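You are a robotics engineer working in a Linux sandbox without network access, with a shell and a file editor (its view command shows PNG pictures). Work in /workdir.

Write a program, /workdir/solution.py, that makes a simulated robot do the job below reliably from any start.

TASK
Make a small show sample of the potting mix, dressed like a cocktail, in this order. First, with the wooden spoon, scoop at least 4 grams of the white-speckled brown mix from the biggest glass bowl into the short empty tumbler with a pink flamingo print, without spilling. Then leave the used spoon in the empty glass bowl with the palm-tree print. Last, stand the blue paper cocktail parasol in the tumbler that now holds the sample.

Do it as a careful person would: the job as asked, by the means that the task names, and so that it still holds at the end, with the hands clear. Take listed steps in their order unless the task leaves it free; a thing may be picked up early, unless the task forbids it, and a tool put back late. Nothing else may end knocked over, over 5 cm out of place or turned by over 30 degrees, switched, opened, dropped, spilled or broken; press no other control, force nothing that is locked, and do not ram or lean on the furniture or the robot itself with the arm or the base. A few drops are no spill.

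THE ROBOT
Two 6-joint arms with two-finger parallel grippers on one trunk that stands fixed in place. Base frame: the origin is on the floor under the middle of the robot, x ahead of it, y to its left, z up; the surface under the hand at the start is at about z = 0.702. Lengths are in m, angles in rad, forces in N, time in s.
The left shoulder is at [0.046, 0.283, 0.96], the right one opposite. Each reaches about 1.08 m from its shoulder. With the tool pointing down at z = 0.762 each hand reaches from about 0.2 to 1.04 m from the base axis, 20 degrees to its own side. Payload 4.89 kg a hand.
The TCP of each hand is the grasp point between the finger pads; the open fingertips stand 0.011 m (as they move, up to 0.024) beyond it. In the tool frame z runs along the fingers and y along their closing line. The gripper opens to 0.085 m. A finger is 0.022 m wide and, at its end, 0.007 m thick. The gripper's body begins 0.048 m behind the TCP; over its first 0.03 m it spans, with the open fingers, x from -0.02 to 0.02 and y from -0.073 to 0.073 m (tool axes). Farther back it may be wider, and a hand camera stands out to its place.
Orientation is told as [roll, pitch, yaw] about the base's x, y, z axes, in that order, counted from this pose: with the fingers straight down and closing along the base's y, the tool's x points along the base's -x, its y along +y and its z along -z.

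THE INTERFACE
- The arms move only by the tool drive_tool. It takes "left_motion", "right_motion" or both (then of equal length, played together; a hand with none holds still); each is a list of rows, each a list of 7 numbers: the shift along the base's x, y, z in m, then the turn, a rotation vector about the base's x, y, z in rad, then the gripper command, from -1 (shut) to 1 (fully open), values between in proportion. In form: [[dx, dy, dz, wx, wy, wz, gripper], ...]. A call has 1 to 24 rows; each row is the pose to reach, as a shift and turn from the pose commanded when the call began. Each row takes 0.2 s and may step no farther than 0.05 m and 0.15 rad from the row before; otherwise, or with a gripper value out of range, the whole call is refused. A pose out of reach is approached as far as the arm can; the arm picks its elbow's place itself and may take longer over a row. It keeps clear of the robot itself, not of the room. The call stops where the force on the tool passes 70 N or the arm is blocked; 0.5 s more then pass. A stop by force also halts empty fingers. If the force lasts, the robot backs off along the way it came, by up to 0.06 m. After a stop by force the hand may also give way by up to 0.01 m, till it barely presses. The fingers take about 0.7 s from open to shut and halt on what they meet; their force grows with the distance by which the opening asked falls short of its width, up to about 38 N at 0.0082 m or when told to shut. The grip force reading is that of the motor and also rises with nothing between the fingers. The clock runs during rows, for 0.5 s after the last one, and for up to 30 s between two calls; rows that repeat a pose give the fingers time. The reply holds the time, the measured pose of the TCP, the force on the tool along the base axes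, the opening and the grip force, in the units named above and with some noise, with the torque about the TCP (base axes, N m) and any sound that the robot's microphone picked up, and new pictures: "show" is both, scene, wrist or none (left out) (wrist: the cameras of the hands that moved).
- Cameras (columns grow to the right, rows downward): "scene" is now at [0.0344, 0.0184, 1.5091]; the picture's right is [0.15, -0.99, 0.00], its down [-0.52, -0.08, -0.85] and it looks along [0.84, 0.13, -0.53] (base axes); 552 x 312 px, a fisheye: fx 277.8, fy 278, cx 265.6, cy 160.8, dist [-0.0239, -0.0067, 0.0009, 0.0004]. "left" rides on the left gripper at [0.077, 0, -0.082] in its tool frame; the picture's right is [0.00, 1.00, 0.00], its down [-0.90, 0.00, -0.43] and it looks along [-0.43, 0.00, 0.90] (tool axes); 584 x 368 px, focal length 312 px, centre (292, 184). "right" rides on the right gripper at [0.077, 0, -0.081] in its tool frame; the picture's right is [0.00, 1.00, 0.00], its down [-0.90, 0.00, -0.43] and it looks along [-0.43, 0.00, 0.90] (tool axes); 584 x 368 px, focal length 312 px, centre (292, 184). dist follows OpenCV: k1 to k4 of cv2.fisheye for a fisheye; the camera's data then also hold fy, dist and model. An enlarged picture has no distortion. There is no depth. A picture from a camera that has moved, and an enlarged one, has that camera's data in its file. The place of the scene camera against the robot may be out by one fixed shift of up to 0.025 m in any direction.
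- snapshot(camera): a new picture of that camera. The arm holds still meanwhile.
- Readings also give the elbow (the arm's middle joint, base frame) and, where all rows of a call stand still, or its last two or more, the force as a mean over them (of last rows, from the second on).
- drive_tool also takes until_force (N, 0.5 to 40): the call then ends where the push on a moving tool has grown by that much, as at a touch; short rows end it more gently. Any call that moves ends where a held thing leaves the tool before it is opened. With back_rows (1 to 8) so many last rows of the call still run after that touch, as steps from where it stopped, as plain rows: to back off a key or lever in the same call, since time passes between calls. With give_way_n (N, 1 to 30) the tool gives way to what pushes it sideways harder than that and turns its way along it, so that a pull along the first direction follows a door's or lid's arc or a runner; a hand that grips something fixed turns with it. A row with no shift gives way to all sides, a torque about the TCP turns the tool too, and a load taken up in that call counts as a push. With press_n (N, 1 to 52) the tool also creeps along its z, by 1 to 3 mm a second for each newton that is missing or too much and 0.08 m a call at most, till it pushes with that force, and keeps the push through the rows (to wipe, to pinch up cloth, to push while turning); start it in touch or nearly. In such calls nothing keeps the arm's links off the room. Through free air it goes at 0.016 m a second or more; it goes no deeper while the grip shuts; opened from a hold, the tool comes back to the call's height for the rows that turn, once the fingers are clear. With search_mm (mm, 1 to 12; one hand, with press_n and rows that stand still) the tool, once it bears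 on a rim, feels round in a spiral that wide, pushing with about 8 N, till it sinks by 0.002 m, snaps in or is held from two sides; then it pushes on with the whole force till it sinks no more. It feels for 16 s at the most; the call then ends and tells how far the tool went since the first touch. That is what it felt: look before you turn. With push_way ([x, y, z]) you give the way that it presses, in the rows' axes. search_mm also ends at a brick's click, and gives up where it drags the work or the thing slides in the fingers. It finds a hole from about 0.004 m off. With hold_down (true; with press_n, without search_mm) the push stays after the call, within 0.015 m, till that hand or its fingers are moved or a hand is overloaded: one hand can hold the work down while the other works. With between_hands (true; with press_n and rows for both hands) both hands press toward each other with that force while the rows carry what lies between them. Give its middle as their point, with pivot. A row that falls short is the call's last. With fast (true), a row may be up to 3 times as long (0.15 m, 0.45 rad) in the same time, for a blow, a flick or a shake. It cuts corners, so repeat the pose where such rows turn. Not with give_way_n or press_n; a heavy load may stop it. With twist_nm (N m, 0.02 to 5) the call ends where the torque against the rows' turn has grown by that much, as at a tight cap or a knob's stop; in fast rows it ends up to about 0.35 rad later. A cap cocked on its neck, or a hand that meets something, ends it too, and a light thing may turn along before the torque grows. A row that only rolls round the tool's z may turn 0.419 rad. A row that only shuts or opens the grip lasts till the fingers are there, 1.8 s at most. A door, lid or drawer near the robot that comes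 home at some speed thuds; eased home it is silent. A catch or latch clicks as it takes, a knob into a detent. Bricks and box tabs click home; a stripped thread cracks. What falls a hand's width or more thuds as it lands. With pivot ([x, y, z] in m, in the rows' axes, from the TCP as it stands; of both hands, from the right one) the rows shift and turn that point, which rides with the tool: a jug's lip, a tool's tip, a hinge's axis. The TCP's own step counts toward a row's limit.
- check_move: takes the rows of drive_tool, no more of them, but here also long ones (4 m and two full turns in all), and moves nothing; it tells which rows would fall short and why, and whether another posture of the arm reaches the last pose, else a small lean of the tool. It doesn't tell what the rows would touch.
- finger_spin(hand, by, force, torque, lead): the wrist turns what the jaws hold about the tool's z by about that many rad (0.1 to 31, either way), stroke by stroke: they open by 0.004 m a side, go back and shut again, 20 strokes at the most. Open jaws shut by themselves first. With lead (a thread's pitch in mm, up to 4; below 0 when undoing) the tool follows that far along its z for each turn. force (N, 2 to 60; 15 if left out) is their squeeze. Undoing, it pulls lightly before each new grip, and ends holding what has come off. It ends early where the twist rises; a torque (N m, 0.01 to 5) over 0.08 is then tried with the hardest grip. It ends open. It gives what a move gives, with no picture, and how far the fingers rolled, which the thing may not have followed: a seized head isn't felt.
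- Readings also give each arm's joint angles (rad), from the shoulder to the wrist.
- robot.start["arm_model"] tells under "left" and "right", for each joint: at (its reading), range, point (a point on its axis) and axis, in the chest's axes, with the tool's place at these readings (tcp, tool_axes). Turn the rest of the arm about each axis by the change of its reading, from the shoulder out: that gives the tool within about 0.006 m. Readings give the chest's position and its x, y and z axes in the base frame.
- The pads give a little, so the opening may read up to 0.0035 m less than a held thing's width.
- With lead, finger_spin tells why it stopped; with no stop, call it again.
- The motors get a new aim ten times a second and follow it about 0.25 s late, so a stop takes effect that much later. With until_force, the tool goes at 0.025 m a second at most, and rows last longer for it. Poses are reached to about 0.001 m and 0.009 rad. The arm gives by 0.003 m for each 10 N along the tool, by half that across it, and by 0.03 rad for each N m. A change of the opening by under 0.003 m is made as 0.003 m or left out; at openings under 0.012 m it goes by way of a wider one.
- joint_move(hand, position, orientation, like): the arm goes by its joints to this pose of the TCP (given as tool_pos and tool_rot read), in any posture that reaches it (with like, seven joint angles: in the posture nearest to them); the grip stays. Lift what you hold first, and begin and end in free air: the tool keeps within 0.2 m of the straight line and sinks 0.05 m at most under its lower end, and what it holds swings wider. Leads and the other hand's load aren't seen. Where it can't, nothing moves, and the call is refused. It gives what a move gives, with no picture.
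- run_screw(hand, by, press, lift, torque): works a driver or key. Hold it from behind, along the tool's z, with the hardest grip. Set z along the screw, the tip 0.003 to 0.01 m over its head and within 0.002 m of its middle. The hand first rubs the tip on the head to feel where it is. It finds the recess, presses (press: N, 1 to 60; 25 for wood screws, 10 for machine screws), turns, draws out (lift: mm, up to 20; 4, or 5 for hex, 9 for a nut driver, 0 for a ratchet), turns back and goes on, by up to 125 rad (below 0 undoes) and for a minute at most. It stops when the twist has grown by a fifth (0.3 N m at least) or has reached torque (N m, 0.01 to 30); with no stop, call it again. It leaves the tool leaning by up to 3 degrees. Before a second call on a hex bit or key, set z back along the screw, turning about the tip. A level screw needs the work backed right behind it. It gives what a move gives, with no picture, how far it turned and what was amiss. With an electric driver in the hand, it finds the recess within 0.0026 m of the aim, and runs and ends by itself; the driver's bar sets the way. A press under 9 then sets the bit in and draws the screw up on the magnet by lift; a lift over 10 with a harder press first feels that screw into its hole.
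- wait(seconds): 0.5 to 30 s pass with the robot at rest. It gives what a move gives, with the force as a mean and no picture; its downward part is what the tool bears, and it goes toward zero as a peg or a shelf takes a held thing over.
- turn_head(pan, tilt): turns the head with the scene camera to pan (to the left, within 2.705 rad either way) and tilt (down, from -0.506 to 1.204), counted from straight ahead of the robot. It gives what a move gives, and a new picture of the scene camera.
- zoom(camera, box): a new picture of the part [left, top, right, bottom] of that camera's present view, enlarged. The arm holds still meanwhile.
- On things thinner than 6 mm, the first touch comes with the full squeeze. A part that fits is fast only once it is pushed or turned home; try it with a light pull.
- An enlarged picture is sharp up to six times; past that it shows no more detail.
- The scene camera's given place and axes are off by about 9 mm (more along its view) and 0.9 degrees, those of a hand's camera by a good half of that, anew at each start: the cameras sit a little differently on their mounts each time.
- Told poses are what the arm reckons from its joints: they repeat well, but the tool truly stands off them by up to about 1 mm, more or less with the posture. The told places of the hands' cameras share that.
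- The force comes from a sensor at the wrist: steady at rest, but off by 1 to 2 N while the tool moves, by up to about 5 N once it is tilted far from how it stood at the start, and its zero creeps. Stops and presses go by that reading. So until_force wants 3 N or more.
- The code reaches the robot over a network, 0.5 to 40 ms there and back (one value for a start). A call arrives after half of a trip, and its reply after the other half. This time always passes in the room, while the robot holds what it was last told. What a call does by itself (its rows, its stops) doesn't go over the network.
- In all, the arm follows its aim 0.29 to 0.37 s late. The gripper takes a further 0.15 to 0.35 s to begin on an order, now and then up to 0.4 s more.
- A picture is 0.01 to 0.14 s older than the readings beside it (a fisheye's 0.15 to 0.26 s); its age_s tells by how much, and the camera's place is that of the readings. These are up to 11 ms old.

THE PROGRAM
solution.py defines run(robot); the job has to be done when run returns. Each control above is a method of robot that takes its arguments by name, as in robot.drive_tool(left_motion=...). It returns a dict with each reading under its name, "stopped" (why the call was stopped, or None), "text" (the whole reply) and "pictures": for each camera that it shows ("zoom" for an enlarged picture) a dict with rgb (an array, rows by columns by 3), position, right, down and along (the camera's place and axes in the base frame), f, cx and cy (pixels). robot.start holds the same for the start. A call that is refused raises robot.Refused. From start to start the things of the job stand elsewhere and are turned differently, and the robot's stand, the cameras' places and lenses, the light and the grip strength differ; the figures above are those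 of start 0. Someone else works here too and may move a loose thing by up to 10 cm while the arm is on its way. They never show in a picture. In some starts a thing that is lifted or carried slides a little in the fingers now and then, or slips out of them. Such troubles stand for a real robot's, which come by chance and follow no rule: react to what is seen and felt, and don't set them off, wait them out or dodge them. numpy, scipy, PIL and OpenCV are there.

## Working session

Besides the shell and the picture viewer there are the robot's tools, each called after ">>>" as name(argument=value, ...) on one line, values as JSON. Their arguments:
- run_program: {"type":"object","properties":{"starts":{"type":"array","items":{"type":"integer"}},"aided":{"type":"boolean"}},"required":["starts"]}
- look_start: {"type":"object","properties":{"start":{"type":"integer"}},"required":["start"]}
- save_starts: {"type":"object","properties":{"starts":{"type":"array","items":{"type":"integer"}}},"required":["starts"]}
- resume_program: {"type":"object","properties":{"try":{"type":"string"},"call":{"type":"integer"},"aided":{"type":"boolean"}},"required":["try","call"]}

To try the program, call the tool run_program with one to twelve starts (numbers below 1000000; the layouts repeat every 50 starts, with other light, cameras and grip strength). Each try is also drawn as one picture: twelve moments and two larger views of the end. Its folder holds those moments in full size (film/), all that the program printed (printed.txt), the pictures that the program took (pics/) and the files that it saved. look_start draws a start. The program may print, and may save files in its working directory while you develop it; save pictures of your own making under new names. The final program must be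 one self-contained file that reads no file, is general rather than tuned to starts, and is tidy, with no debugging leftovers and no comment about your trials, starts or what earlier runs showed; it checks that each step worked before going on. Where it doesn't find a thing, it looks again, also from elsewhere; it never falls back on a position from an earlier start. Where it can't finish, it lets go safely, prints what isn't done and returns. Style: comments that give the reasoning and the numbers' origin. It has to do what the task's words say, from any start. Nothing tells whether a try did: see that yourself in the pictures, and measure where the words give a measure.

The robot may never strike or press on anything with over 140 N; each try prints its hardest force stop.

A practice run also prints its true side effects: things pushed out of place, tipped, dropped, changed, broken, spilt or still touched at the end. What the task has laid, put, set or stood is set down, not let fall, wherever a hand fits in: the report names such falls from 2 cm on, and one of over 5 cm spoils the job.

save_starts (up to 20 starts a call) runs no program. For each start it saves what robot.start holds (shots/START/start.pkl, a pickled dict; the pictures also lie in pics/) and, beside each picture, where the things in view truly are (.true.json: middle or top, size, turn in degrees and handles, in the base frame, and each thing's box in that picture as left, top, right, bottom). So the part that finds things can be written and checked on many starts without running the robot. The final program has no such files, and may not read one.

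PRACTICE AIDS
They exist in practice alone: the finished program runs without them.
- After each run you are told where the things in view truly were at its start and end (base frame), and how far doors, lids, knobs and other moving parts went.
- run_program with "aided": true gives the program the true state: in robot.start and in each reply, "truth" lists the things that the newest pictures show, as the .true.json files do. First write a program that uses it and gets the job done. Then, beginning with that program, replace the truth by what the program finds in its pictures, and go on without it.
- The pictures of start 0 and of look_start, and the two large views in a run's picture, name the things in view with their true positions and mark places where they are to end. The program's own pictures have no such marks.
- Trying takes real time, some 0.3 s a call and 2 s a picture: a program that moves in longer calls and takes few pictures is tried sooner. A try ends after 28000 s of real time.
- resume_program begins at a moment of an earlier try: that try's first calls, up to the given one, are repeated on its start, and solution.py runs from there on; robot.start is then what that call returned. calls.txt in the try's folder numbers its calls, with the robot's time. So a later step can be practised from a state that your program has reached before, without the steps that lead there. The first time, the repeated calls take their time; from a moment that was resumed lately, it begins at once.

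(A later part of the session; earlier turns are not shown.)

>>> run_program(starts=[35,405,407,378,135,402], aided=true)

```text
start 35: the program ran to its end; ended at 163 s after 246 calls; force stops 0; side effects: none; picture: runs/102_start35/film.png
truly, at the start (base frame, m): wooden spoon middle [0.595, -0.115, 0.71], turned 88.0 degrees; big palm-print bowl middle [0.95, -0.056, 0.758], turned -90.0 degrees; flamingo tumbler middle [0.476, -0.036, 0.745], turned -1.0 degrees; medium palm-print bowl middle [0.725, -0.125, 0.742], turned -85.0 degrees; paper cocktail parasol middle [0.971, 0.169, 0.83], turned -85.0 degrees; flour scoop middle [0.615, 0.18, 0.723], turned -86.0 degrees; small nursery pot middle [0.645, -0.37, 0.744], turned -90.0 degrees; plain glass tumbler middle [0.665, 0.375, 0.745], turned -20.0 degrees; small flamingo bowl middle [0.76, 0.245, 0.738], turned -35.0 degrees; potted climbing plant middle [0.84, -0.32, 0.815], turned -90.0 degrees; small palm-print bowl middle [0.775, 0.075, 0.738], turned -70.0 degrees
truly, at the end (base frame, m): wooden spoon middle [0.595, -0.115, 0.71], turned 88.0 degrees; big palm-print bowl middle [0.95, -0.056, 0.758], turned -90.0 degrees; flamingo tumbler middle [0.476, -0.036, 0.745], turned -1.0 degrees; medium palm-print bowl middle [0.725, -0.125, 0.742], turned -85.0 degrees; paper cocktail parasol middle [0.452, 0.125, 0.72], turned 102.0 degrees
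truly, parts that move: pull-out reading board slides from 0 (shut) to 150 (open) mm: 150 at the start, 150 to 150 on the way, 150 at the end; left table drawer slides from 0 (shut) to 300 (open) mm: 0 at the start, 0 to 0 on the way, 0 at the end

start 405: the program ran to its end; ended at 139 s after 189 calls; force stops 0; side effects: parasol is still touched; picture: runs/102_start405/film.png
truly, at the start (base frame, m): wooden spoon middle [0.545, -0.115, 0.71], turned 88.0 degrees; big palm-print bowl middle [0.9, -0.056, 0.758], turned -90.0 degrees; flamingo tumbler middle [0.413, -0.037, 0.745], turned -17.0 degrees; medium palm-print bowl middle [0.675, -0.125, 0.742], turned -85.0 degrees; paper cocktail parasol middle [0.921, 0.169, 0.83], turned -85.0 degrees; small nursery pot middle [0.595, -0.37, 0.744], turned -90.0 degrees; potted climbing plant middle [0.79, -0.32, 0.815], turned -90.0 degrees; flour scoop middle [0.565, 0.18, 0.723], turned -86.0 degrees; plain glass tumbler middle [0.615, 0.375, 0.745], turned -20.0 degrees; small flamingo bowl middle [0.71, 0.245, 0.738], turned -35.0 degrees; small palm-print bowl middle [0.725, 0.075, 0.738], turned -70.0 degrees; palm-print tumbler middle [0.74, 0.385, 0.745], turned 0.0 degrees; kitchen scale middle [0.635, -0.575, 0.711], turned -90.0 degrees
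truly, at the end (base frame, m): wooden spoon middle [0.545, -0.115, 0.71], turned 88.0 degrees; big palm-print bowl middle [0.9, -0.056, 0.758], turned -90.0 degrees; flamingo tumbler middle [0.413, -0.037, 0.745], turned -17.0 degrees; medium palm-print bowl middle [0.675, -0.125, 0.742], turned -85.0 degrees; paper cocktail parasol middle [0.414, 0.45, 1.101], turned -116.0 degrees; small nursery pot middle [0.595, -0.37, 0.744], turned -90.0 degrees; plain glass tumbler middle [0.615, 0.375, 0.745], turned -20.0 degrees
truly, parts that move: pull-out reading board slides from 0 (shut) to 150 (open) mm: 150 at the start, 150 to 150 on the way, 150 at the end; left table drawer slides from 0 (shut) to 300 (open) mm: 0 at the start, 0 to 0 on the way, 0 at the end
False

start 407: the program ran to its end; ended at 180 s after 325 calls; force stops 0; side effects: none; picture: runs/102_start407/film.png
truly, at the start (base frame, m): wooden spoon middle [0.569, -0.176, 0.71], turned -88.0 degrees; big palm-print bowl middle [0.95, -0.106, 0.758], turned -90.0 degrees; flamingo tumbler middle [0.384, -0.041, 0.745], turned -170.0 degrees; medium palm-print bowl middle [0.725, -0.175, 0.742], turned -85.0 degrees; paper cocktail parasol middle [0.971, 0.119, 0.83], turned -85.0 degrees; small nursery pot middle [0.645, -0.42, 0.744], turned -90.0 degrees; flour scoop middle [0.615, 0.13, 0.723], turned -86.0 degrees; potted climbing plant middle [0.84, -0.37, 0.815], turned -90.0 degrees; small flamingo bowl middle [0.76, 0.195, 0.738], turned -35.0 degrees; small palm-print bowl middle [0.775, 0.025, 0.738], turned -70.0 degrees; plain glass tumbler middle [0.665, 0.325, 0.745], turned -20.0 degrees
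truly, at the end (base frame, m): wooden spoon middle [0.569, -0.176, 0.71], turned -88.0 degrees; big palm-print bowl middle [0.95, -0.106, 0.758], turned -90.0 degrees; flamingo tumbler middle [0.384, -0.041, 0.745], turned -170.0 degrees; medium palm-print bowl middle [0.725, -0.175, 0.742], turned -85.0 degrees; paper cocktail parasol middle [0.36, -0.054, 0.761], turned -61.0 degrees
truly, parts that move: pull-out reading board slides from 0 (shut) to 150 (open) mm: 150 at the start, 150 to 150 on the way, 150 at the end; left table drawer slides from 0 (shut) to 300 (open) mm: 0 at the start, 0 to 0 on the way, 0 at the end
solution.py:636: UserWarning: Gimbal lock detected. Setting third angle to zero since it is not possible to uniquely determine all angles.
  best = swings[np.argmax(score(swings, 0.003))]
True

start 378: the program ran to its end; ended at 45 s after 65 calls; force stops 0; side effects: parasol is still touched; grit tumbler is still touched; picture: runs/102_start378/film.png
truly, at the start (base frame, m): wooden spoon middle [0.545, -0.115, 0.71], turned 88.0 degrees; big palm-print bowl middle [0.9, -0.056, 0.758], turned -90.0 degrees; flamingo tumbler middle [0.321, -0.037, 0.745], turned 145.0 degrees; medium palm-print bowl middle [0.675, -0.125, 0.742], turned -85.0 degrees; paper cocktail parasol middle [0.921, 0.169, 0.83], turned -85.0 degrees; plain glass tumbler middle [0.615, 0.375, 0.745], turned -20.0 degrees; small flamingo bowl middle [0.71, 0.245, 0.738], turned -35.0 degrees; flour scoop middle [0.565, 0.18, 0.723], turned -86.0 degrees; palm-print tumbler middle [0.74, 0.385, 0.745], turned 0.0 degrees; small palm-print bowl middle [0.725, 0.075, 0.738], turned -70.0 degrees; small nursery pot middle [0.595, -0.37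, 0.744], turned -90.0 degrees; potted climbing plant middle [0.79, -0.32, 0.815], turned -90.0 degrees; potted tradescantia middle [0.909, 0.308, 0.863], turned -90.0 degrees; tall flamingo glass middle [0.929, 0.17, 0.782], turned -90.0 degrees
truly, at the end (base frame, m): wooden spoon middle [0.545, -0.115, 0.71], turned 88.0 degrees; big palm-print bowl middle [0.9, -0.056, 0.758], turned -90.0 degrees; flamingo tumbler middle [0.321, -0.037, 0.745], turned 145.0 degrees; medium palm-print bowl middle [0.675, -0.125, 0.742], turned -85.0 degrees; paper cocktail parasol middle [0.435, 0.153, 0.749], turned -35.0 degrees; flour scoop middle [0.565, 0.18, 0.723], turned -86.0 degrees; plain glass tumbler middle [0.616, 0.375, 0.745], turned -20.0 degrees; left table drawer middle [0.455, 0.057, 0.597], slid to 0.0 (shut 0.0, open 0.3); small flamingo bowl middle [0.71, 0.245, 0.738], turned -35.0 degrees; small palm-print bowl middle [0.725, 0.075, 0.738], turned -70.0 degrees; palm-print tumbler middle [0.74, 0.385, 0.745], turned 0.0 degrees; small nursery pot middle [0.595, -0.37, 0.744], turned -90.0 degrees
truly, parts that move: pull-out reading board slides from 0 (shut) to 150 (open) mm: 150 at the start, 150 to 150 on the way, 150 at the end; left table drawer slides from 0 (shut) to 300 (open) mm: 0 at the start, 0 to 0 on the way, 0 at the end
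^^^
  File "solution.py", line 795, in drive
    raise GiveUp(f"the {self.side} arm stopped short ({stopped or 'out of reach'})")
<run_path>.GiveUp: the left arm stopped short (stopped in row 5 (left hand): the arm was blocked (hand on something outside); the commanded pose is now the measured one)

start 135: the program ran to its end; ended at 174 s after 260 calls; force stops 0; side effects: none; picture: runs/102_start135/film.png
truly, at the start (base frame, m): wooden spoon middle [0.595, -0.115, 0.71], turned 88.0 degrees; big palm-print bowl middle [0.95, -0.056, 0.758], turned -90.0 degrees; flamingo tumbler middle [0.476, -0.036, 0.745], turned -1.0 degrees; medium palm-print bowl middle [0.725, -0.125, 0.742], turned -85.0 degrees; paper cocktail parasol middle [0.971, 0.169, 0.83], turned -85.0 degrees; small nursery pot middle [0.645, -0.37, 0.744], turned -90.0 degrees; potted climbing plant middle [0.84, -0.32, 0.815], turned -90.0 degrees; flour scoop middle [0.615, 0.18, 0.723], turned -86.0 degrees; small flamingo bowl middle [0.76, 0.245, 0.738], turned -35.0 degrees; plain glass tumbler middle [0.665, 0.375, 0.745], turned -20.0 degrees; kitchen scale middle [0.685, -0.575, 0.711], turned -90.0 degrees; small palm-print bowl middle [0.775, 0.075, 0.738], turned -70.0 degrees; kitchen scale tare button middle [0.599, -0.63, 0.721], slid to -0.0 (shut 0.0, open 0.002)
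truly, at the end (base frame, m): wooden spoon middle [0.595, -0.115, 0.71], turned 88.0 degrees; big palm-print bowl middle [0.95, -0.056, 0.758], turned -90.0 degrees; flamingo tumbler middle [0.476, -0.036, 0.745], turned -1.0 degrees; medium palm-print bowl middle [0.725, -0.125, 0.742], turned -85.0 degrees; paper cocktail parasol middle [0.453, -0.049, 0.76], turned 152.0 degrees
truly, parts that move: kitchen scale tare button slides from 0 (shut) to 2 (open) mm: -0 at the start, -0 to -0 on the way, -0 at the end; left table drawer slides from 0 (shut) to 300 (open) mm: 0 at the start, 0 to 0 on the way, 0 at the end
True

start 402: the program ran to its end; ended at 42 s after 410 calls; force stops 0; side effects: none; picture: runs/102_start402/film.png
truly, at the start (base frame, m): wooden spoon middle [0.595, -0.165, 0.71], turned 88.0 degrees; big palm-print bowl middle [0.95, -0.106, 0.758], turned -90.0 degrees; flamingo tumbler middle [0.448, 0.01, 0.745], turned -57.0 degrees; medium palm-print bowl middle [0.725, -0.175, 0.742], turned -85.0 degrees; paper cocktail parasol middle [0.971, 0.119, 0.83], turned -85.0 degrees; small nursery pot middle [0.645, -0.42, 0.744], turned -90.0 degrees; potted climbing plant middle [0.84, -0.37, 0.815], turned -90.0 degrees; flour scoop middle [0.615, 0.13, 0.723], turned -86.0 degrees; plain glass tumbler middle [0.665, 0.325, 0.745], turned -20.0 degrees; small flamingo bowl middle [0.76, 0.195, 0.738], turned -35.0 degrees; small palm-print bowl middle [0.775, 0.025, 0.738], turned -70.0 degrees; palm-print tumbler middle [0.79, 0.335, 0.745], turned 0.0 degrees; left table drawer middle [0.505, 0.007, 0.597], slid to 0.0 (shut 0.0, open 0.3); kitchen scale middle [0.685, -0.625, 0.711], turned -90.0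 degrees
truly, at the end (base frame, m): wooden spoon middle [0.595, -0.165, 0.71], turned 88.0 degrees; big palm-print bowl middle [0.95, -0.106, 0.758], turned -90.0 degrees; flamingo tumbler middle [0.448, 0.01, 0.745], turned -57.0 degrees; medium palm-print bowl middle [0.725, -0.175, 0.742], turned -85.0 degrees; paper cocktail parasol middle [0.581, 0.293, 0.72], turned -47.0 degrees; flour scoop middle [0.615, 0.13, 0.723], turned -86.0 degrees; left table drawer middle [0.505, 0.007, 0.597], slid to 0.0 (shut 0.0, open 0.3); plain glass tumbler middle [0.665, 0.325, 0.745], turned -20.0 degrees; small palm-print bowl middle [0.775, 0.025, 0.738], turned -70.0 degrees
truly, parts that move: left table drawer slides from 0 (shut) to 300 (open) mm: 0 at the start, 0 to 0 on the way, 0 at the end; pull-out reading board slides from 0 (shut) to 150 (open) mm: 150 at the start, 150 to 150 on the way, 150 at the end
^^^
  File "solution.py", line 795, in drive
    raise GiveUp(f"the {self.side} arm stopped short ({stopped or 'out of reach'})")
<run_path>.GiveUp: the left arm stopped short (stopped in row 9 (left hand): the arm was blocked (arm near the robot's body); the commanded pose is now the measured one)
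```

```bash
cd /workdir && cp final_v3.py solution.py; for f in runs/102_*/log.txt; do echo == $f; grep -E "knob|taken|held|set|Error" $f | sed 's/  */ /g' | cut -c1-110; done
```

```text
== runs/102_start135/log.txt
 30.4 parasol taken True 0.0032 [ 1 -2 -1]
 30.4 knob 10 lean 0.0 0.9 q 0.71 was [ 1 -2 -1] now [ 0 -3 0] tilt 71.2 74
 30.4 knob 11 lean 0.0 0.9 q 0.71 was [ 1 -2 -1] now [ 0 -3 0] tilt 71.2 74
 38.1 knob 12 lean 0.9 0.8 q 0.77 was [ 3 -2 -1] now [ 1 -1 0] tilt 73.0 72
 77.2 parasol taken True 0.0032 [0 0 0]
 77.2 knob 20 lean 78.0 79.6 q 0.39 was [0 0 0] now [1 1 0] tilt 71.2 70
 77.2 knob 21 lean 78.0 79.6 q 0.39 was [0 0 0] now [1 1 0] tilt 71.1 70
 77.2 knob 22 lean 78.0 79.7 q 0.39 was [0 0 0] now [1 1 0] tilt 71.2 70
 77.2 knob 23 lean 78.0 79.6 q 0.39 was [ 0 0 -1] now [ 1 1 -1] tilt 71.1 70
 84.3 knob 24 lean 79.6 79.4 q 0.39 was [ 1 1 -1] now [ 0 0 -1] tilt 75.0 74
116.2 parasol taken True 0.0036 [-1 -2 0]
116.2 knob 32 lean 78.0 78.6 q 0.39 was [-1 -2 0] now [ 0 -2 0] tilt 70.0 70
116.2 knob 33 lean 78.0 79.5 q 0.39 was [-1 -1 0] now [0 0 0] tilt 70.8 70
116.2 knob 34 lean 78.0 78.6 q 0.39 was [-1 -1 0] now [ 0 -1 0] tilt 70.0 70
116.2 knob 35 lean 78.0 78.7 q 0.39 was [-1 -1 0] now [ 0 -1 0] tilt 70.0 70
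118.5 knob 36 lean 78.7 79.5 q 0.38 was [ 0 -1 0] now [0 0 0] tilt 76.1 75
151.4 parasol taken True 0.0032 [-1 0 0]
151.4 knob 45 lean 78.0 79.5 q 0.38 was [-1 0 0] now [0 0 0] tilt 70.9 70
155.9 knob 46 lean 79.5 80.2 q 0.39 was [ 1 1 -1] now [ 0 0 -1] tilt 7.4 7
157.0 knob 48 lean 79.5 80.6 q 0.38 was [ 1 0 -1] now [ 1 0 -1] tilt 1.1 0
164.0 parasol set -150.0 [-1 0 -1]
== runs/102_start35/log.txt
 31.4 parasol taken True 0.0032 [-2 1 -1]
 31.4 knob 10 lean 0.0 0.4 q 0.70 was [-2 1 -1] now [-1 0 0] tilt 72.3 74
 31.4 knob 11 lean 0.0 0.4 q 0.70 was [-2 1 -1] now [-1 0 0] tilt 72.3 74
 39.4 knob 12 lean 0.4 1.1 q 0.62 was [ 1 -1 -4] now [ 2 -1 0] tilt 76.5 74
 78.6 parasol taken True 0.0036 [0 0 0]
 78.6 knob 20 lean 78.0 76.8 q 0.39 was [0 0 0] now [-1 0 0] tilt 67.9 70
 78.6 knob 21 lean 78.0 76.9 q 0.39 was [0 0 0] now [-1 0 0] tilt 68.0 70
 78.6 knob 22 lean 78.0 77.4 q 0.39 was [0 0 0] now [-1 0 0] tilt 68.6 70
 78.6 knob 23 lean 78.0 77.9 q 0.39 was [0 0 0] now [ 0 0 -1] tilt 69.0 70
 85.5 knob 24 lean 77.9 80.5 q 0.40 was [-1 1 0] now [ 1 0 -1] tilt 77.5 76
118.4 parasol taken True 0.0032 [-1 -3 -1]
118.4 knob 32 lean 62.0 68.7 q 0.52 was [-1 -3 -1] now [1 2 0] tilt 74.9 68
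118.4 knob 33 lean 62.0 68.9 q 0.52 was [-1 -3 -1] now [1 2 0] tilt 75.1 68
118.4 knob 34 lean 62.0 68.6 q 0.52 was [-1 -3 -2] now [ 1 2 -1] tilt 74.9 68
118.4 knob 35 lean 62.0 68.8 q 0.52 was [-1 -3 -2] now [ 1 2 -1] tilt 75.1 68
121.0 knob 36 lean 68.8 68.1 q 0.53 was [ 2 -1 -1] now [ 1 -1 -1] tilt 74.0 68
155.8 parasol taken True 0.0032 [-3 1 -2]
155.8 knob 45 lean 62.0 67.3 q 0.53 was [-2 1 -1] now [ 2 -1 -1] tilt 74.0 70
158.4 stop: stopped in row 8 (left hand): the held t set_parasol>close_in
158.4 text: heard: thud set_parasol>close_in
== runs/102_start378/log.txt
 31.4 parasol taken True 0.0032 [ 2 0 -1]
 31.4 knob 10 lean 0.0 1.2 q 0.69 was [ 2 0 -1] now [2 0 0] tilt 72.9 74
 31.4 knob 11 lean 0.0 1.2 q 0.69 was [ 2 0 -1] now [2 0 0] tilt 72.9 74
 39.3 knob 12 lean 1.2 1.9 q 0.77 was [ 2 -1 0] now [1 0 0] tilt 74.5 74
== runs/102_start402/log.txt
 31.6 parasol taken True 0.0036 [0 2 0]
 31.6 knob 10 lean 0.0 2.0 q 0.74 was [0 2 0] now [0 1 0] tilt 74.2 74
 31.6 knob 11 lean 0.0 2.1 q 0.74 was [0 2 0] now [0 1 0] tilt 74.3 74
 31.6 knob 12 lean 0.0 2.1 q 0.74 was [0 2 0] now [0 1 0] tilt 74.3 74
 31.6 knob 13 lean 0.0 2.1 q 0.74 was [0 2 0] now [0 1 0] tilt 74.3 74
 31.6 knob 14 lean 0.0 2.1 q 0.74 was [0 2 0] now [0 1 0] tilt 74.3 74
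 31.6 knob 15 lean 0.0 2.0 q 0.75 was [0 2 0] now [0 1 0] tilt 74.3 74
 39.3 stop: stopped in row 14 (left hand): the held 
== runs/102_start405/log.txt
 30.1 stop: stopped in row 17 (left hand): the held take_parasol
 54.7 parasol taken True 0.0032 [-3 0 0]
 54.7 knob 17 lean 62.0 65.7 q 0.55 was [-3 0 0] now [-1 -1 -1] tilt 70.5 69
 54.7 knob 18 lean 62.0 64.6 q 0.56 was [-3 0 0] now [-1 -1 -1] tilt 69.5 69
 54.7 knob 19 lean 62.0 66.2 q 0.56 was [-3 0 0] now [ 0 -1 -1] tilt 71.0 69
 58.8 knob 20 lean 66.2 70.1 q 0.57 was [-3 0 -1] now [ 0 0 -2] tilt 78.8 75
 97.0 parasol taken True 0.0032 [ 0 0 -1]
 97.0 knob 29 lean 78.0 79.0 q 0.38 was [ 0 0 -1] now [ 0 0 -1] tilt 89.6 89
 97.0 knob 30 lean 78.0 79.1 q 0.38 was [ 0 0 -1] now [ 0 0 -1] tilt 89.7 89
 99.4 knob 31 lean 79.1 83.6 q 0.31 was [ 0 0 -3] now [ 3 0 -2] tilt 79.6 71
135.8 parasol taken True 0.0038 [0 0 0]
135.8 parasol set -150.0 False
== runs/102_start407/log.txt
 33.0 parasol taken True 0.0035 [ 0 -2 0]
 33.0 knob 10 lean 0.0 0.6 q 0.73 was [ 0 -2 0] now [-1 -1 0] tilt 72.5 74
 33.0 knob 11 lean 0.0 0.7 q 0.73 was [ 0 -2 0] now [-1 -1 0] tilt 72.7 74
 33.0 knob 12 lean 0.0 0.6 q 0.73 was [ 0 -2 0] now [-1 -2 0] tilt 72.5 74
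 40.3 stop: stopped in row 15 (left hand): the held 
 74.2 parasol taken True 0.0035 [0 0 1]
 74.2 knob 23 lean 78.0 78.6 q 0.38 was [0 0 1] now [0 0 0] tilt 72.6 72
 74.2 knob 24 lean 78.0 78.0 q 0.38 was [0 0 1] now [0 0 1] tilt 72.0 72
 79.0 knob 25 lean 78.0 77.3 q 0.37 was [-1 0 0] now [-2 2 0] tilt 74.2 75
117.0 parasol taken True 0.0033 [ 1 1 -4]
117.0 knob 33 lean 78.0 78.9 q 0.33 was [ 1 1 -4] now [ 1 1 -2] tilt 70.3 70
117.0 knob 34 lean 78.0 78.6 q 0.33 was [ 1 1 -4] now [ 1 1 -2] tilt 70.1 70
122.0 knob 35 lean 78.6 80.4 q 0.33 was [ 1 1 -2] now [ 2 0 -1] tilt 77.0 75
157.1 parasol taken True 0.0033 [ 0 -1 -1]
157.1 knob 44 lean 78.0 79.2 q 0.35 was [ 0 -1 -1] now [ 2 -1 0] tilt 70.9 70
161.1 knob 45 lean 79.2 80.1 q 0.39 was [ 0 0 -1] now [-1 -1 -1] tilt 7.9 6
162.4 knob 47 lean 79.2 80.4 q 0.38 was [-1 1 0] now [-1 0 -1] tilt 1.1 1
170.0 parasol set -150.0 [-1 0 0]
```

```bash
cd /workdir && ls && ls src && wc -l src/* && cat mk.sh && md5sum solution.py final_v3.py
```

```text
base.py
ed.py
ex1.py
ex10.py
ex10h.py
ex11.py
ex12.py
ex13.py
ex14.py
ex2.py
ex3.py
ex4.py
ex5.py
ex6.py
ex7.py
ex8.py
ex8h.py
ex9.py
exp_drop.py
exp_drop2.py
exp_drop3.py
exp_drop4.py
exp_drop5.py
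exp_drop6.py
exp_edge.py
exp_fin.py
exp_h.py
exp_jam.py
exp_knob.py
exp_knob2.py
exp_lie.py
exp_mass.py
exp_nat.py
exp_nat2.py
exp_par.py
exp_par2.py
exp_probe.py
exp_rec.py
exp_swing.py
final_v1.py
final_v2.py
final_v3.py
fl.py
kin.py
lib.py
loads.py
mk.sh
mont.py
p1.py
p2.py
p3.py
p4.py
p5.py
pics
pp.py
rep.py
runs
shots
sm.py
solution.py
src
src_bak1
src_bak10
src_bak11
src_bak12
src_bak13
src_bak14
src_bak15
src_bak2
src_bak3
src_bak4
src_bak5
src_bak6
src_bak7
src_bak8
src_bak9
start0
t.py
t10.py
t11.py
t12.py
t13.py
t14.py
t15.py
t16.py
t17.py
t18.py
t19.py
t2.py
t20.py
t21.py
t22.py
t23.py
t24.py
t25.py
t26.py
t27.py
t28.py
t29.py
t3.py
t30.pkl
t30.py
t31.py
t32.py
t33.py
t34.py
t35.py
t36.py
t37.pkl
t37.py
t38.pkl
t38.py
t39.py
t4.py
t40.py
t41.pkl
t41.py
t42.py
t43.py
t44.py
t45.py
t46.py
t47.py
t48.py
t49.py
t5.py
t6.py
t7.py
t8.py
t9.py
tab.py
tail_survey.txt
view
a_head.py
b_view.py
c_things.py
d_robot.py
e_job.py
z_dev.py
  152 src/a_head.py
  166 src/b_view.py
  337 src/c_things.py
  273 src/d_robot.py
  655 src/e_job.py
   81 src/z_dev.py
 1664 total
#!/bin/sh
# ./mk.sh  -> dev build ; ./mk.sh final -> final build
if [ "$1" = final ]; then cat src/[a-y]_*.py > solution.py; else cat src/*_*.py > solution.py; fi
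python3 -c "import ast;ast.parse(open('solution.py').read())" && wc -l solution.py
94a935c9e5fe048699b90bfb9245e2b2  solution.py
94a935c9e5fe048699b90bfb9245e2b2  final_v3.py
```

```bash
cd /workdir && diff -r src_bak15 src; cat exp_swing.py
```

```text
diff -r src_bak15/c_things.py src/c_things.py
282a283,287
> def on_knob(hold):
>     """Whether the fingertips are over the paper's peak, rather than at its edge or on the stick."""
>     return compose(hold, pose_of(-FINGERTIP * UP))[2] > APEX / 2 and flattened(hold) is None
> 
> 
297a303,323
> def fit_knob_hold(view, hand, hold):
>     """Refine a hold on the knob, about which the parasol may have swung between the pads.
>     Gives it, and the share of the paper's edge that shows; the fingers hide the rest."""
>     parasol = inverse(hold)
>     knob = pose_of(compose(parasol, pose_of((APEX + KNOB / 2) * UP))[:3])
> 
>     def score(changes, gap):
>         poses = compose(hand, compose(knob + changes, parasol - knob))
>         axes = axes_of(poses).transpose(0, 2, 1)
>         inside, outside = (view.has("bluish", poses[:, None, :3] + circle(radius)[0] @ axes).mean(1)
>                            for radius in (CANOPY - gap, CANOPY + gap))
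>         # The knob can't have slid by more than a few mm and still be held.
>         return inside - outside - np.sum((changes[:, :3] / 0.01) ** 2, 1)
> 
>     swings = np.array([pose_of(pitch=swing) for swing in deg(range(-45, 46, 3))])
>     best = swings[np.argmax(score(swings, 0.003))]
>     for gap in (0.002, 0.0007):
>         best, quality = climb(lambda g: score(g, gap), best, gap * np.array([0.5, 0.5, 0.5, 0, 20, 0]))
>     return inverse(compose(knob + best, parasol - knob)), quality
> 
> 
309a336,337
> 
> 
diff -r src_bak15/e_job.py src/e_job.py
543a544,551
>     def present_hold(self, hold):
>         """The hold as the hand's camera now shows it. Only the short knob lets the parasol swing."""
>         if not on_knob(hold):
>             return hold
>         arm = self.left
>         seen, quality = fit_knob_hold(arm.look(compose(arm.pose, inverse(hold))[:3], 0.055), arm.pose, hold)
>         return seen if quality > 0.15 else hold
> 
547c555
<         arm = self.left
---
>         arm, hold = self.left, self.present_hold(hold)
579,580c587,594
<         for _ in tries(6, "the tumbler doesn't stay in sight and in place"):
<             _, hold = self.easiest([leaning()], [[hold]], self.head.look(self.places[TUMBLER], 0.25))
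---
>         def still():
>             """A swing of 5 degrees takes the tip 0.008 off, of the 0.013 that it has to spare."""
>             swing = turn_of(self.present_hold(hold)) * turn_of(hold).inv()
>             return self.glass_stands(TUMBLER, arm) and swing.magnitude() < deg(5)
> 
>         for _ in tries(8, "the tumbler and the parasol don't stay in sight and in place"):
>             view = self.head.look(self.places[TUMBLER], 0.25)
>             _, hold = self.easiest([leaning()], [[self.present_hold(hold)]], view)
584c598
<             if self.close_in(arm, stages, lambda: self.glass_stands(TUMBLER, arm)):
---
>             if self.close_in(arm, stages, still):
diff -r src_bak15/z_dev.py src/z_dev.py
65a66
> patch(globals(), 'fit_knob_hold', lambda r, v, hand, h: log('  knob', v.n, 'lean', dg(tilt_of(h)), dg(tilt_of(r[0])), 'q %.2f' % r[1], 'was', par_err(compose(hand, inverse(h))), 'now', par_err(compose(hand, inverse(r[0]))), 'tilt', dg(tilt_of(compose(hand, inverse(r[0])))), DEV['truth'].get('paper cocktail parasol', {}).get('tilt')))


def run(robot):
    spy = Spy(robot)
    try:
        j = Job(spy); arm = j.left; arm.calibrate(); j.right.park()
        j.head.look(np.array([0.6, -0.05, 0.75]), 0.4)
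        j.places = {g: at(tc(n), g.rim) for g, n in NAMES.items()}; j.head.match(j.places)
        rng = np.random.default_rng(int(abs(j.places[TUMBLER][0]) * 1e5))
        pose = j.find_parasol()
        for k in range(3):
            with suppress(Slipped):
                hold = j.take_parasol(pose, 0.002)
                if hold is not None:
                    j.present_hold(hold)
                    spot = np.array([rng.uniform(0.38, 0.47), j.places[TUMBLER][1] + rng.uniform(0.12, 0.22)])
                    for h in rng.permutation(np.arange(0, 360, 30)):
                        p, t = j.easiest([pose_of(at(spot, TABLE + 0.045), deg(h), deg(75))], [[j.present_hold(hold)]])
                        if p is not None:
                            arm.travel(carrying(compose(p, t), t)); j.present_hold(t); arm.put(compose(p, t)); pose = p; break
            pose = j.find_parasol(pose[:3])
        with suppress(Slipped):
            hold = j.take_parasol(pose, 0.002)
            if hold is not None: print(j.set_parasol(hold, BARE_SIDES[0]) is not None)
        arm.park(); j.head.look(j.places[TUMBLER], 0.2)
    except Exception: traceback.print_exc(file=LOG); print(traceback.format_exc()[-300:])
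```

```bash
cd /workdir && cat src/a_head.py src/b_view.py
```

```text
"""Scoop a sample of potting mix into the flamingo tumbler, leave the spoon in
the empty palm-tree bowl, and stand the paper parasol in the tumbler.

The right hand works the spoon and the left hand the parasol. Things are found
by fitting their outlines to pictures. A hand camera measures them first; the
head camera is then matched to those measurements and watches the work, since
things may be moved meanwhile and held things may slide or slip.

Lengths are in m and angles in rad. Sizes of things were measured in
pictures; sizes of the gripper come from the robot's description.
"""
import itertools
from collections import namedtuple
from contextlib import suppress
from functools import cached_property

import cv2
import numpy as np
from scipy.interpolate import PchipInterpolator
from scipy.optimize import least_squares
from scipy.spatial.transform import Rotation

deg = np.radians
UP = np.array([0.0, 0.0, 1.0])
TABLE = 0.702

# Glassware: the radius of the rim's middle line, the rim's height, and the
# radius of the floor, which lies 0.009 above the table in all of them.
Glass = namedtuple("Glass", "name radius rim floor")
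BIG = Glass("big bowl", 0.1120, TABLE + 0.113, 0.060)
EMPTY = Glass("empty bowl", 0.0835, TABLE + 0.081, 0.048)
SMALL = Glass("small bowl", 0.0705, TABLE + 0.073, 0.040)
TUMBLER = Glass("tumbler", 0.0350, TABLE + 0.085, 0.033)
FLOOR = TABLE + 0.009
MIX = TABLE + 0.063           # the surface of the mix in the big bowl
GRAIN = 0.011                 # a grain's diameter

SPOON_LENGTH = 0.299
SPOON_HEAD = (0.0425, 0.024)  # half axes of its oval head
NECK = 0.13                   # from the tip, enough to take in head and neck
HANDLE = 0.006                # half the handle's thickness

CANOPY = 0.0314               # radius of the parasol's paper
KNOB = 0.004                  # thickness of the knob on top of it
APEX = 0.0113                 # the paper's peak, above the plane of its edge
STICK_TIP = 0.082             # below that plane
MIDDLE = 0.032                # likewise; no part is over 0.05 from this point

# A hand's axes: z runs up the fingers, y along their closing line, and x away
# from the camera. At zero angles they are the base's axes.
OPEN = 0.085
AJAR = 0.028                  # enough to pass over the spoon's handle
FINGERTIP = 0.024             # beyond the TCP, when nearly shut
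CAMERA_AT = np.array([-0.077, 0.0, 0.082])  # give or take 0.01
CAMERA_AXES = np.array([(0, 1, 0), (0.902, 0, 0.432), (0.432, 0, -0.902)]).T


class GiveUp(Exception):
    """The job can't go on safely."""


class OutOfReach(GiveUp):
    """A move was not begun, since the arm couldn't finish it."""


class Slipped(Exception):
    """The held thing has left the fingers."""


# ---------------------------------------------------------------- geometry

# A pose is (x, y, z, heading, pitch, roll); a positive pitch dips its x axis.

def pose_of(place=(0, 0, 0), heading=0.0, pitch=0.0, roll=0.0):
    return np.array([*place, heading, pitch, roll], float)


def turn_of(pose):
    return Rotation.from_euler("ZYX", pose[..., 3:])


def axes_of(pose):
    return turn_of(pose).as_matrix()


def compose(pose, step):
    """The pose that step, given in the axes of pose, leads to."""
    angles = (turn_of(pose) * turn_of(step)).as_euler("ZYX")
    return np.concatenate([pose[..., :3] + turn_of(pose).apply(step[..., :3]), angles], -1)


def inverse(pose):
    back = turn_of(pose).inv()
    return np.concatenate([-back.apply(pose[..., :3]), back.as_euler("ZYX")], -1)


def raised(pose, by):
    return pose + pose_of(by * UP)


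def unit(v):
    v = np.asarray(v, float)
    return v / np.linalg.norm(v, axis=-1, keepdims=True)


def level(heading):
    """The horizontal unit vector with this heading."""
    return np.array([np.cos(heading), np.sin(heading), 0.0])


def at(place, height):
    return np.array([place[0], place[1], height])


def apart(a, b):
    """Distance on the table's plan."""
    return float(np.hypot(a[0] - b[0], a[1] - b[1]))


def circle(radius, count=72):
    """Points and tangents of a level circle about the origin."""
    angles = np.arange(count) * 2 * np.pi / count
    c, s = np.cos(angles), np.sin(angles)
    return radius * np.stack([c, s, 0 * c], -1), np.stack([-s, c, 0 * c], -1)


def square(half, cell):
    """A grid of points on a level square about the origin."""
    x, y = np.meshgrid(*[np.arange(-half, half + cell / 2, cell)] * 2)
    return np.dstack([x, y, 0 * x])


def disc(radius):
    points = square(radius, radius / 50)
    return points[np.linalg.norm(points, axis=-1) < radius]


def climb(score, start, steps, halvings=3):
    """Pattern search for the best score; score takes many guesses at once."""
    best, steps = np.array(start, float), np.array(steps, float)
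    moves = np.array(list(itertools.product(*[(0, -1, 1) if s else (0,) for s in steps])))
    for _ in range(halvings + 1):
        for _ in range(8):
            scores = score(best + moves * steps)
            pick = int(np.argmax(scores))
            best = best + moves[pick] * steps
            if pick == 0:
                break
        steps = steps / 2
    return best, float(scores[pick])


# ---------------------------------------------------------------- pictures

def blur(image, sigma):
    return cv2.GaussianBlur(image, (0, 0), sigma)


def lookup(image, pixels, outside=0.0):
    """Image values at pixel places; pixel centres lie at half numbers."""
    flat = np.float32(pixels).reshape(-1, 2) - 0.5
    padded = np.pad(flat, ((0, -len(flat) % 1024), (0, 0))).reshape(-1, 1024, 2)
    values = cv2.remap(image, padded, None, cv2.INTER_LINEAR,
                       borderMode=cv2.BORDER_CONSTANT, borderValue=(outside,) * 4)
    values = values.reshape((-1,) + image.shape[2:])[:len(flat)]
    return values.reshape(pixels.shape[:-1] + image.shape[2:])


def edge_field(rgb, scale):
    """Direction of the edges at a scale in pixels, as cos and sin of twice the
    gradient's angle. Glass shows dark or bright with the light, so polarity is
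    dropped; steps under about 15 % (wood grain, noise) count for little."""
    sigma = max(0.7, 0.3 * scale)
    smooth = blur(np.log(rgb + 12.0), sigma)
    gy, gx = np.gradient(smooth * sigma, axis=(0, 1))
    xx, yy, xy = (gx * gx).mean(2), (gy * gy).mean(2), (gx * gy).mean(2)
    field = np.dstack([xx - yy, 2 * xy]) / (xx + yy + 0.045 ** 2)[..., None]
    return blur(np.float32(field), max(0.6, 0.6 * scale))


class View:
    """A picture without distortion, with its camera's corrected place."""

    def __init__(self, picture, turn=np.eye(3), shift=0.0):
        self.rgb = np.float32(picture["rgb"])
        self.axes = turn @ np.array([picture[k] for k in ("right", "down", "along")]).T
        self.eye = np.array(picture["position"]) + shift
        self.focal = picture["f"]
        self.centre = np.array([picture["cx"], picture["cy"]])
        self.fields = {}

    def project(self, points):
        local = (points - self.eye) @ self.axes
        return self.centre + self.focal * local[..., :2] / np.maximum(local[..., 2:], 1e-3)

    def rays(self, pixels):
        flat = (np.asarray(pixels, float) - self.centre) / self.focal
        return unit(np.concatenate([flat, np.ones_like(flat[..., :1])], -1) @ self.axes.T)

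    def on_plane(self, pixels, height):
        rays = self.rays(pixels)
        return self.eye + rays * (height - self.eye[2]) / np.minimum(rays[..., 2:], -1e-3)

    def pixels_per_m(self, point):
        return self.focal / max((point - self.eye) @ self.axes[:, 2], 0.02)

    def shows(self, points):
        pixels = self.project(points)
        return np.all((pixels > 1) & (pixels < np.array(self.rgb.shape[1::-1]) - 1), -1)

    @cached_property
    def masks(self):
        """Pixels by colour, from log ratios that shadows don't change. Wood,
        glare and all, has red/green at 0.7 of green/blue; what its pixels show
        beyond that is the camera's colour cast, and is taken off."""
        r, g, b = np.moveaxis(np.log(blur(self.rgb, 0.7) + 8.0), -1, 0)
        rg, gb = r - g, g - b
        red = rg - 0.7 * gb
        red -= np.median(np.append(red[(abs(gb - 0.45) < 0.15) & (abs(red) < 0.15)], 0))
        masks = dict(wood=(abs(red) < 0.1) & (gb > 0.1),
                     brown=(red > 0.1) & (gb > 0.03),
                     pink=(red > 0.2) & (gb < 0.03),
                     green=(red < -0.25) & (gb > 0.15),
                     # The arms' caps reach -0.37. In bright light, blue is cut off at 255.
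                     blue=(rg < -0.42) & ((gb < -0.22) | (b > np.log(230))),
                     bluish=r - b < -0.5,
                     white=(abs(rg) < 0.15) & (abs(gb) < 0.15) & (g > np.median(g) + 0.2),
                     plain=abs(g - blur(g, 2.5)) < 0.04)
        return {name: np.float32(mask) for name, mask in masks.items()}

    def has(self, colour, points):
        """For each point, whether the picture shows this colour at its place."""
        return lookup(self.masks[colour], self.project(points))

    def edges(self, points, tangents, scale):
        """How well an edge runs along each tangent at each point, up to 1."""
        size = scale * self.pixels_per_m(points.reshape(-1, 3).mean(0))
        octave = round(2 * np.log2(max(size, 1.0))) / 2
        if octave not in self.fields:
            self.fields[octave] = edge_field(self.rgb, 2 ** octave)
        pixels = self.project(points)
        u, v = np.moveaxis(self.project(points + 1e-3 * tangents) - pixels, -1, 0)
        field = lookup(self.fields[octave], pixels)
        return (field[..., 0] * (v * v - u * u) - field[..., 1] * 2 * u * v) / (u * u + v * v + 1e-9)


def scan(view, middle, half, shapes, count):
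    """Slide flat outlines (points, tangents) over a level plane. Gives the best
    separate matches as (place, index of the outline)."""
    cell = 0.002
    reach = int(max(np.abs(points[:, :2]).max() for points, _ in shapes) / cell) + 2
    grid = middle + square(half + reach * cell, cell)
    sigma = max(0.3, 0.4 * cell * view.pixels_per_m(middle))
    rgb = lookup(blur(view.rgb, sigma), view.project(grid))
    seen = cv2.erode(np.uint8(view.shows(grid)), np.ones((5, 5)))
    field = edge_field(rgb, 2.0) * seen[..., None]
    maps = []
    for points, tangents in shapes:
        cols, rows = np.rint(points[:, :2] / cell).astype(int).T + reach
        u, v = tangents[:, 0], tangents[:, 1]
        total = 0.0
        for k, weight in enumerate((v * v - u * u, -2 * u * v)):
            kernel = np.zeros((2 * reach + 1,) * 2, np.float32)
            np.add.at(kernel, (rows, cols), weight / len(points))
            total = total + cv2.filter2D(field[..., k], -1, kernel)
        maps.append(total[reach:-reach, reach:-reach])
    best, which = np.max(maps, 0), np.argmax(maps, 0)
    rows, cols = np.nonzero(best == cv2.dilate(best, np.ones((13, 13))))
    order = np.argsort(-best[rows, cols])[:count]
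    return [(grid[r + reach, c + reach], which[r, c]) for r, c in zip(rows[order], cols[order])]


def mount_error(pictures, told):
    """How a camera sits off its told place on the hand, as a pose in its own axes.
    The open fingers are the one thing in view whose place is known exactly.
    They are grey and the table is orange, so the most orange value of each
    pixel over several pictures leaves their silhouette."""
    rgb = np.float32([p["rgb"] for p in pictures])
    warm = ((rgb[..., 0] - rgb[..., 2]) / (rgb[..., 0] + rgb[..., 2] + 60)).max(0)
    warm = np.minimum(warm, np.median(warm))
    # Three edges of each pad (0.022 wide, 0.007 thick, ending 0.011 beyond the
    # TCP, its corners rounded off by 0.001), each with its outward direction.
    edges = [((-0.010, 0.0440, -0.0098), (-0.010, 0.0490, -0.0098), (0, 0, -1)),
             ((-0.007, 0.0425, -0.011), (0.007, 0.0425, -0.011), (0, -1, 0)),
             ((0.011, 0.0425, -0.005), (0.011, 0.0425, 0.015), (0, -1, 0))]
    sides = [(1, 1, 1), (1, -1, 1)]
    points = np.vstack([np.linspace(a, b, 8) * s for a, b, _ in edges for s in sides])
    outward = np.vstack([np.tile(n, (8, 1)) * s for _, _, n in edges for s in sides])
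    focal, centre = pictures[0]["f"], np.array([pictures[0]["cx"], pictures[0]["cy"]])

    def contrast(guesses, image, gap):
        def shade(hand_points):
            local = ((hand_points - CAMERA_AT) @ CAMERA_AXES - guesses[:, None, :3]) @ axes_of(guesses)
            return lookup(image, centre + focal * local[..., :2] / local[..., 2:]).mean(1)
        return shade(points + gap * outward) - shade(points - gap * outward)

    error = pose_of()
    for sigma, gap, roll in ((8, 0.003, 0), (3, 0.001, 0), (1.2, 0.0004, 0.004)):
        image = blur(warm, sigma)
        error, _ = climb(lambda g: contrast(g, image, gap), error, [gap, gap, gap, roll, 0, 0])
    return error + pose_of((CAMERA_AT - told) @ CAMERA_AXES)


def head_error(eye, seen, measured):
    """The (turn, shift) of the head camera that puts the seen points' rays
    through the measured points, and whether that explains them all."""
    def misfit(x):
        offsets = measured - eye - x[3:]
        rays = Rotation.from_rotvec(x[:3]).apply(unit(seen - eye))
        misses = offsets - rays * np.linalg.norm(offsets, axis=1, keepdims=True)
        # Each term in units of its usual size: 1 mm for a measurement, and the
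        # robot's stated errors for the camera's axes and place.
        return np.r_[misses.ravel() / 0.001, x[:3] / deg(0.9), x[3:] / 0.017]

    fit = least_squares(misfit, np.zeros(6))
    return (Rotation.from_rotvec(fit.x[:3]).as_matrix(), fit.x[3:]), np.abs(fit.fun).max() < 3.5
```

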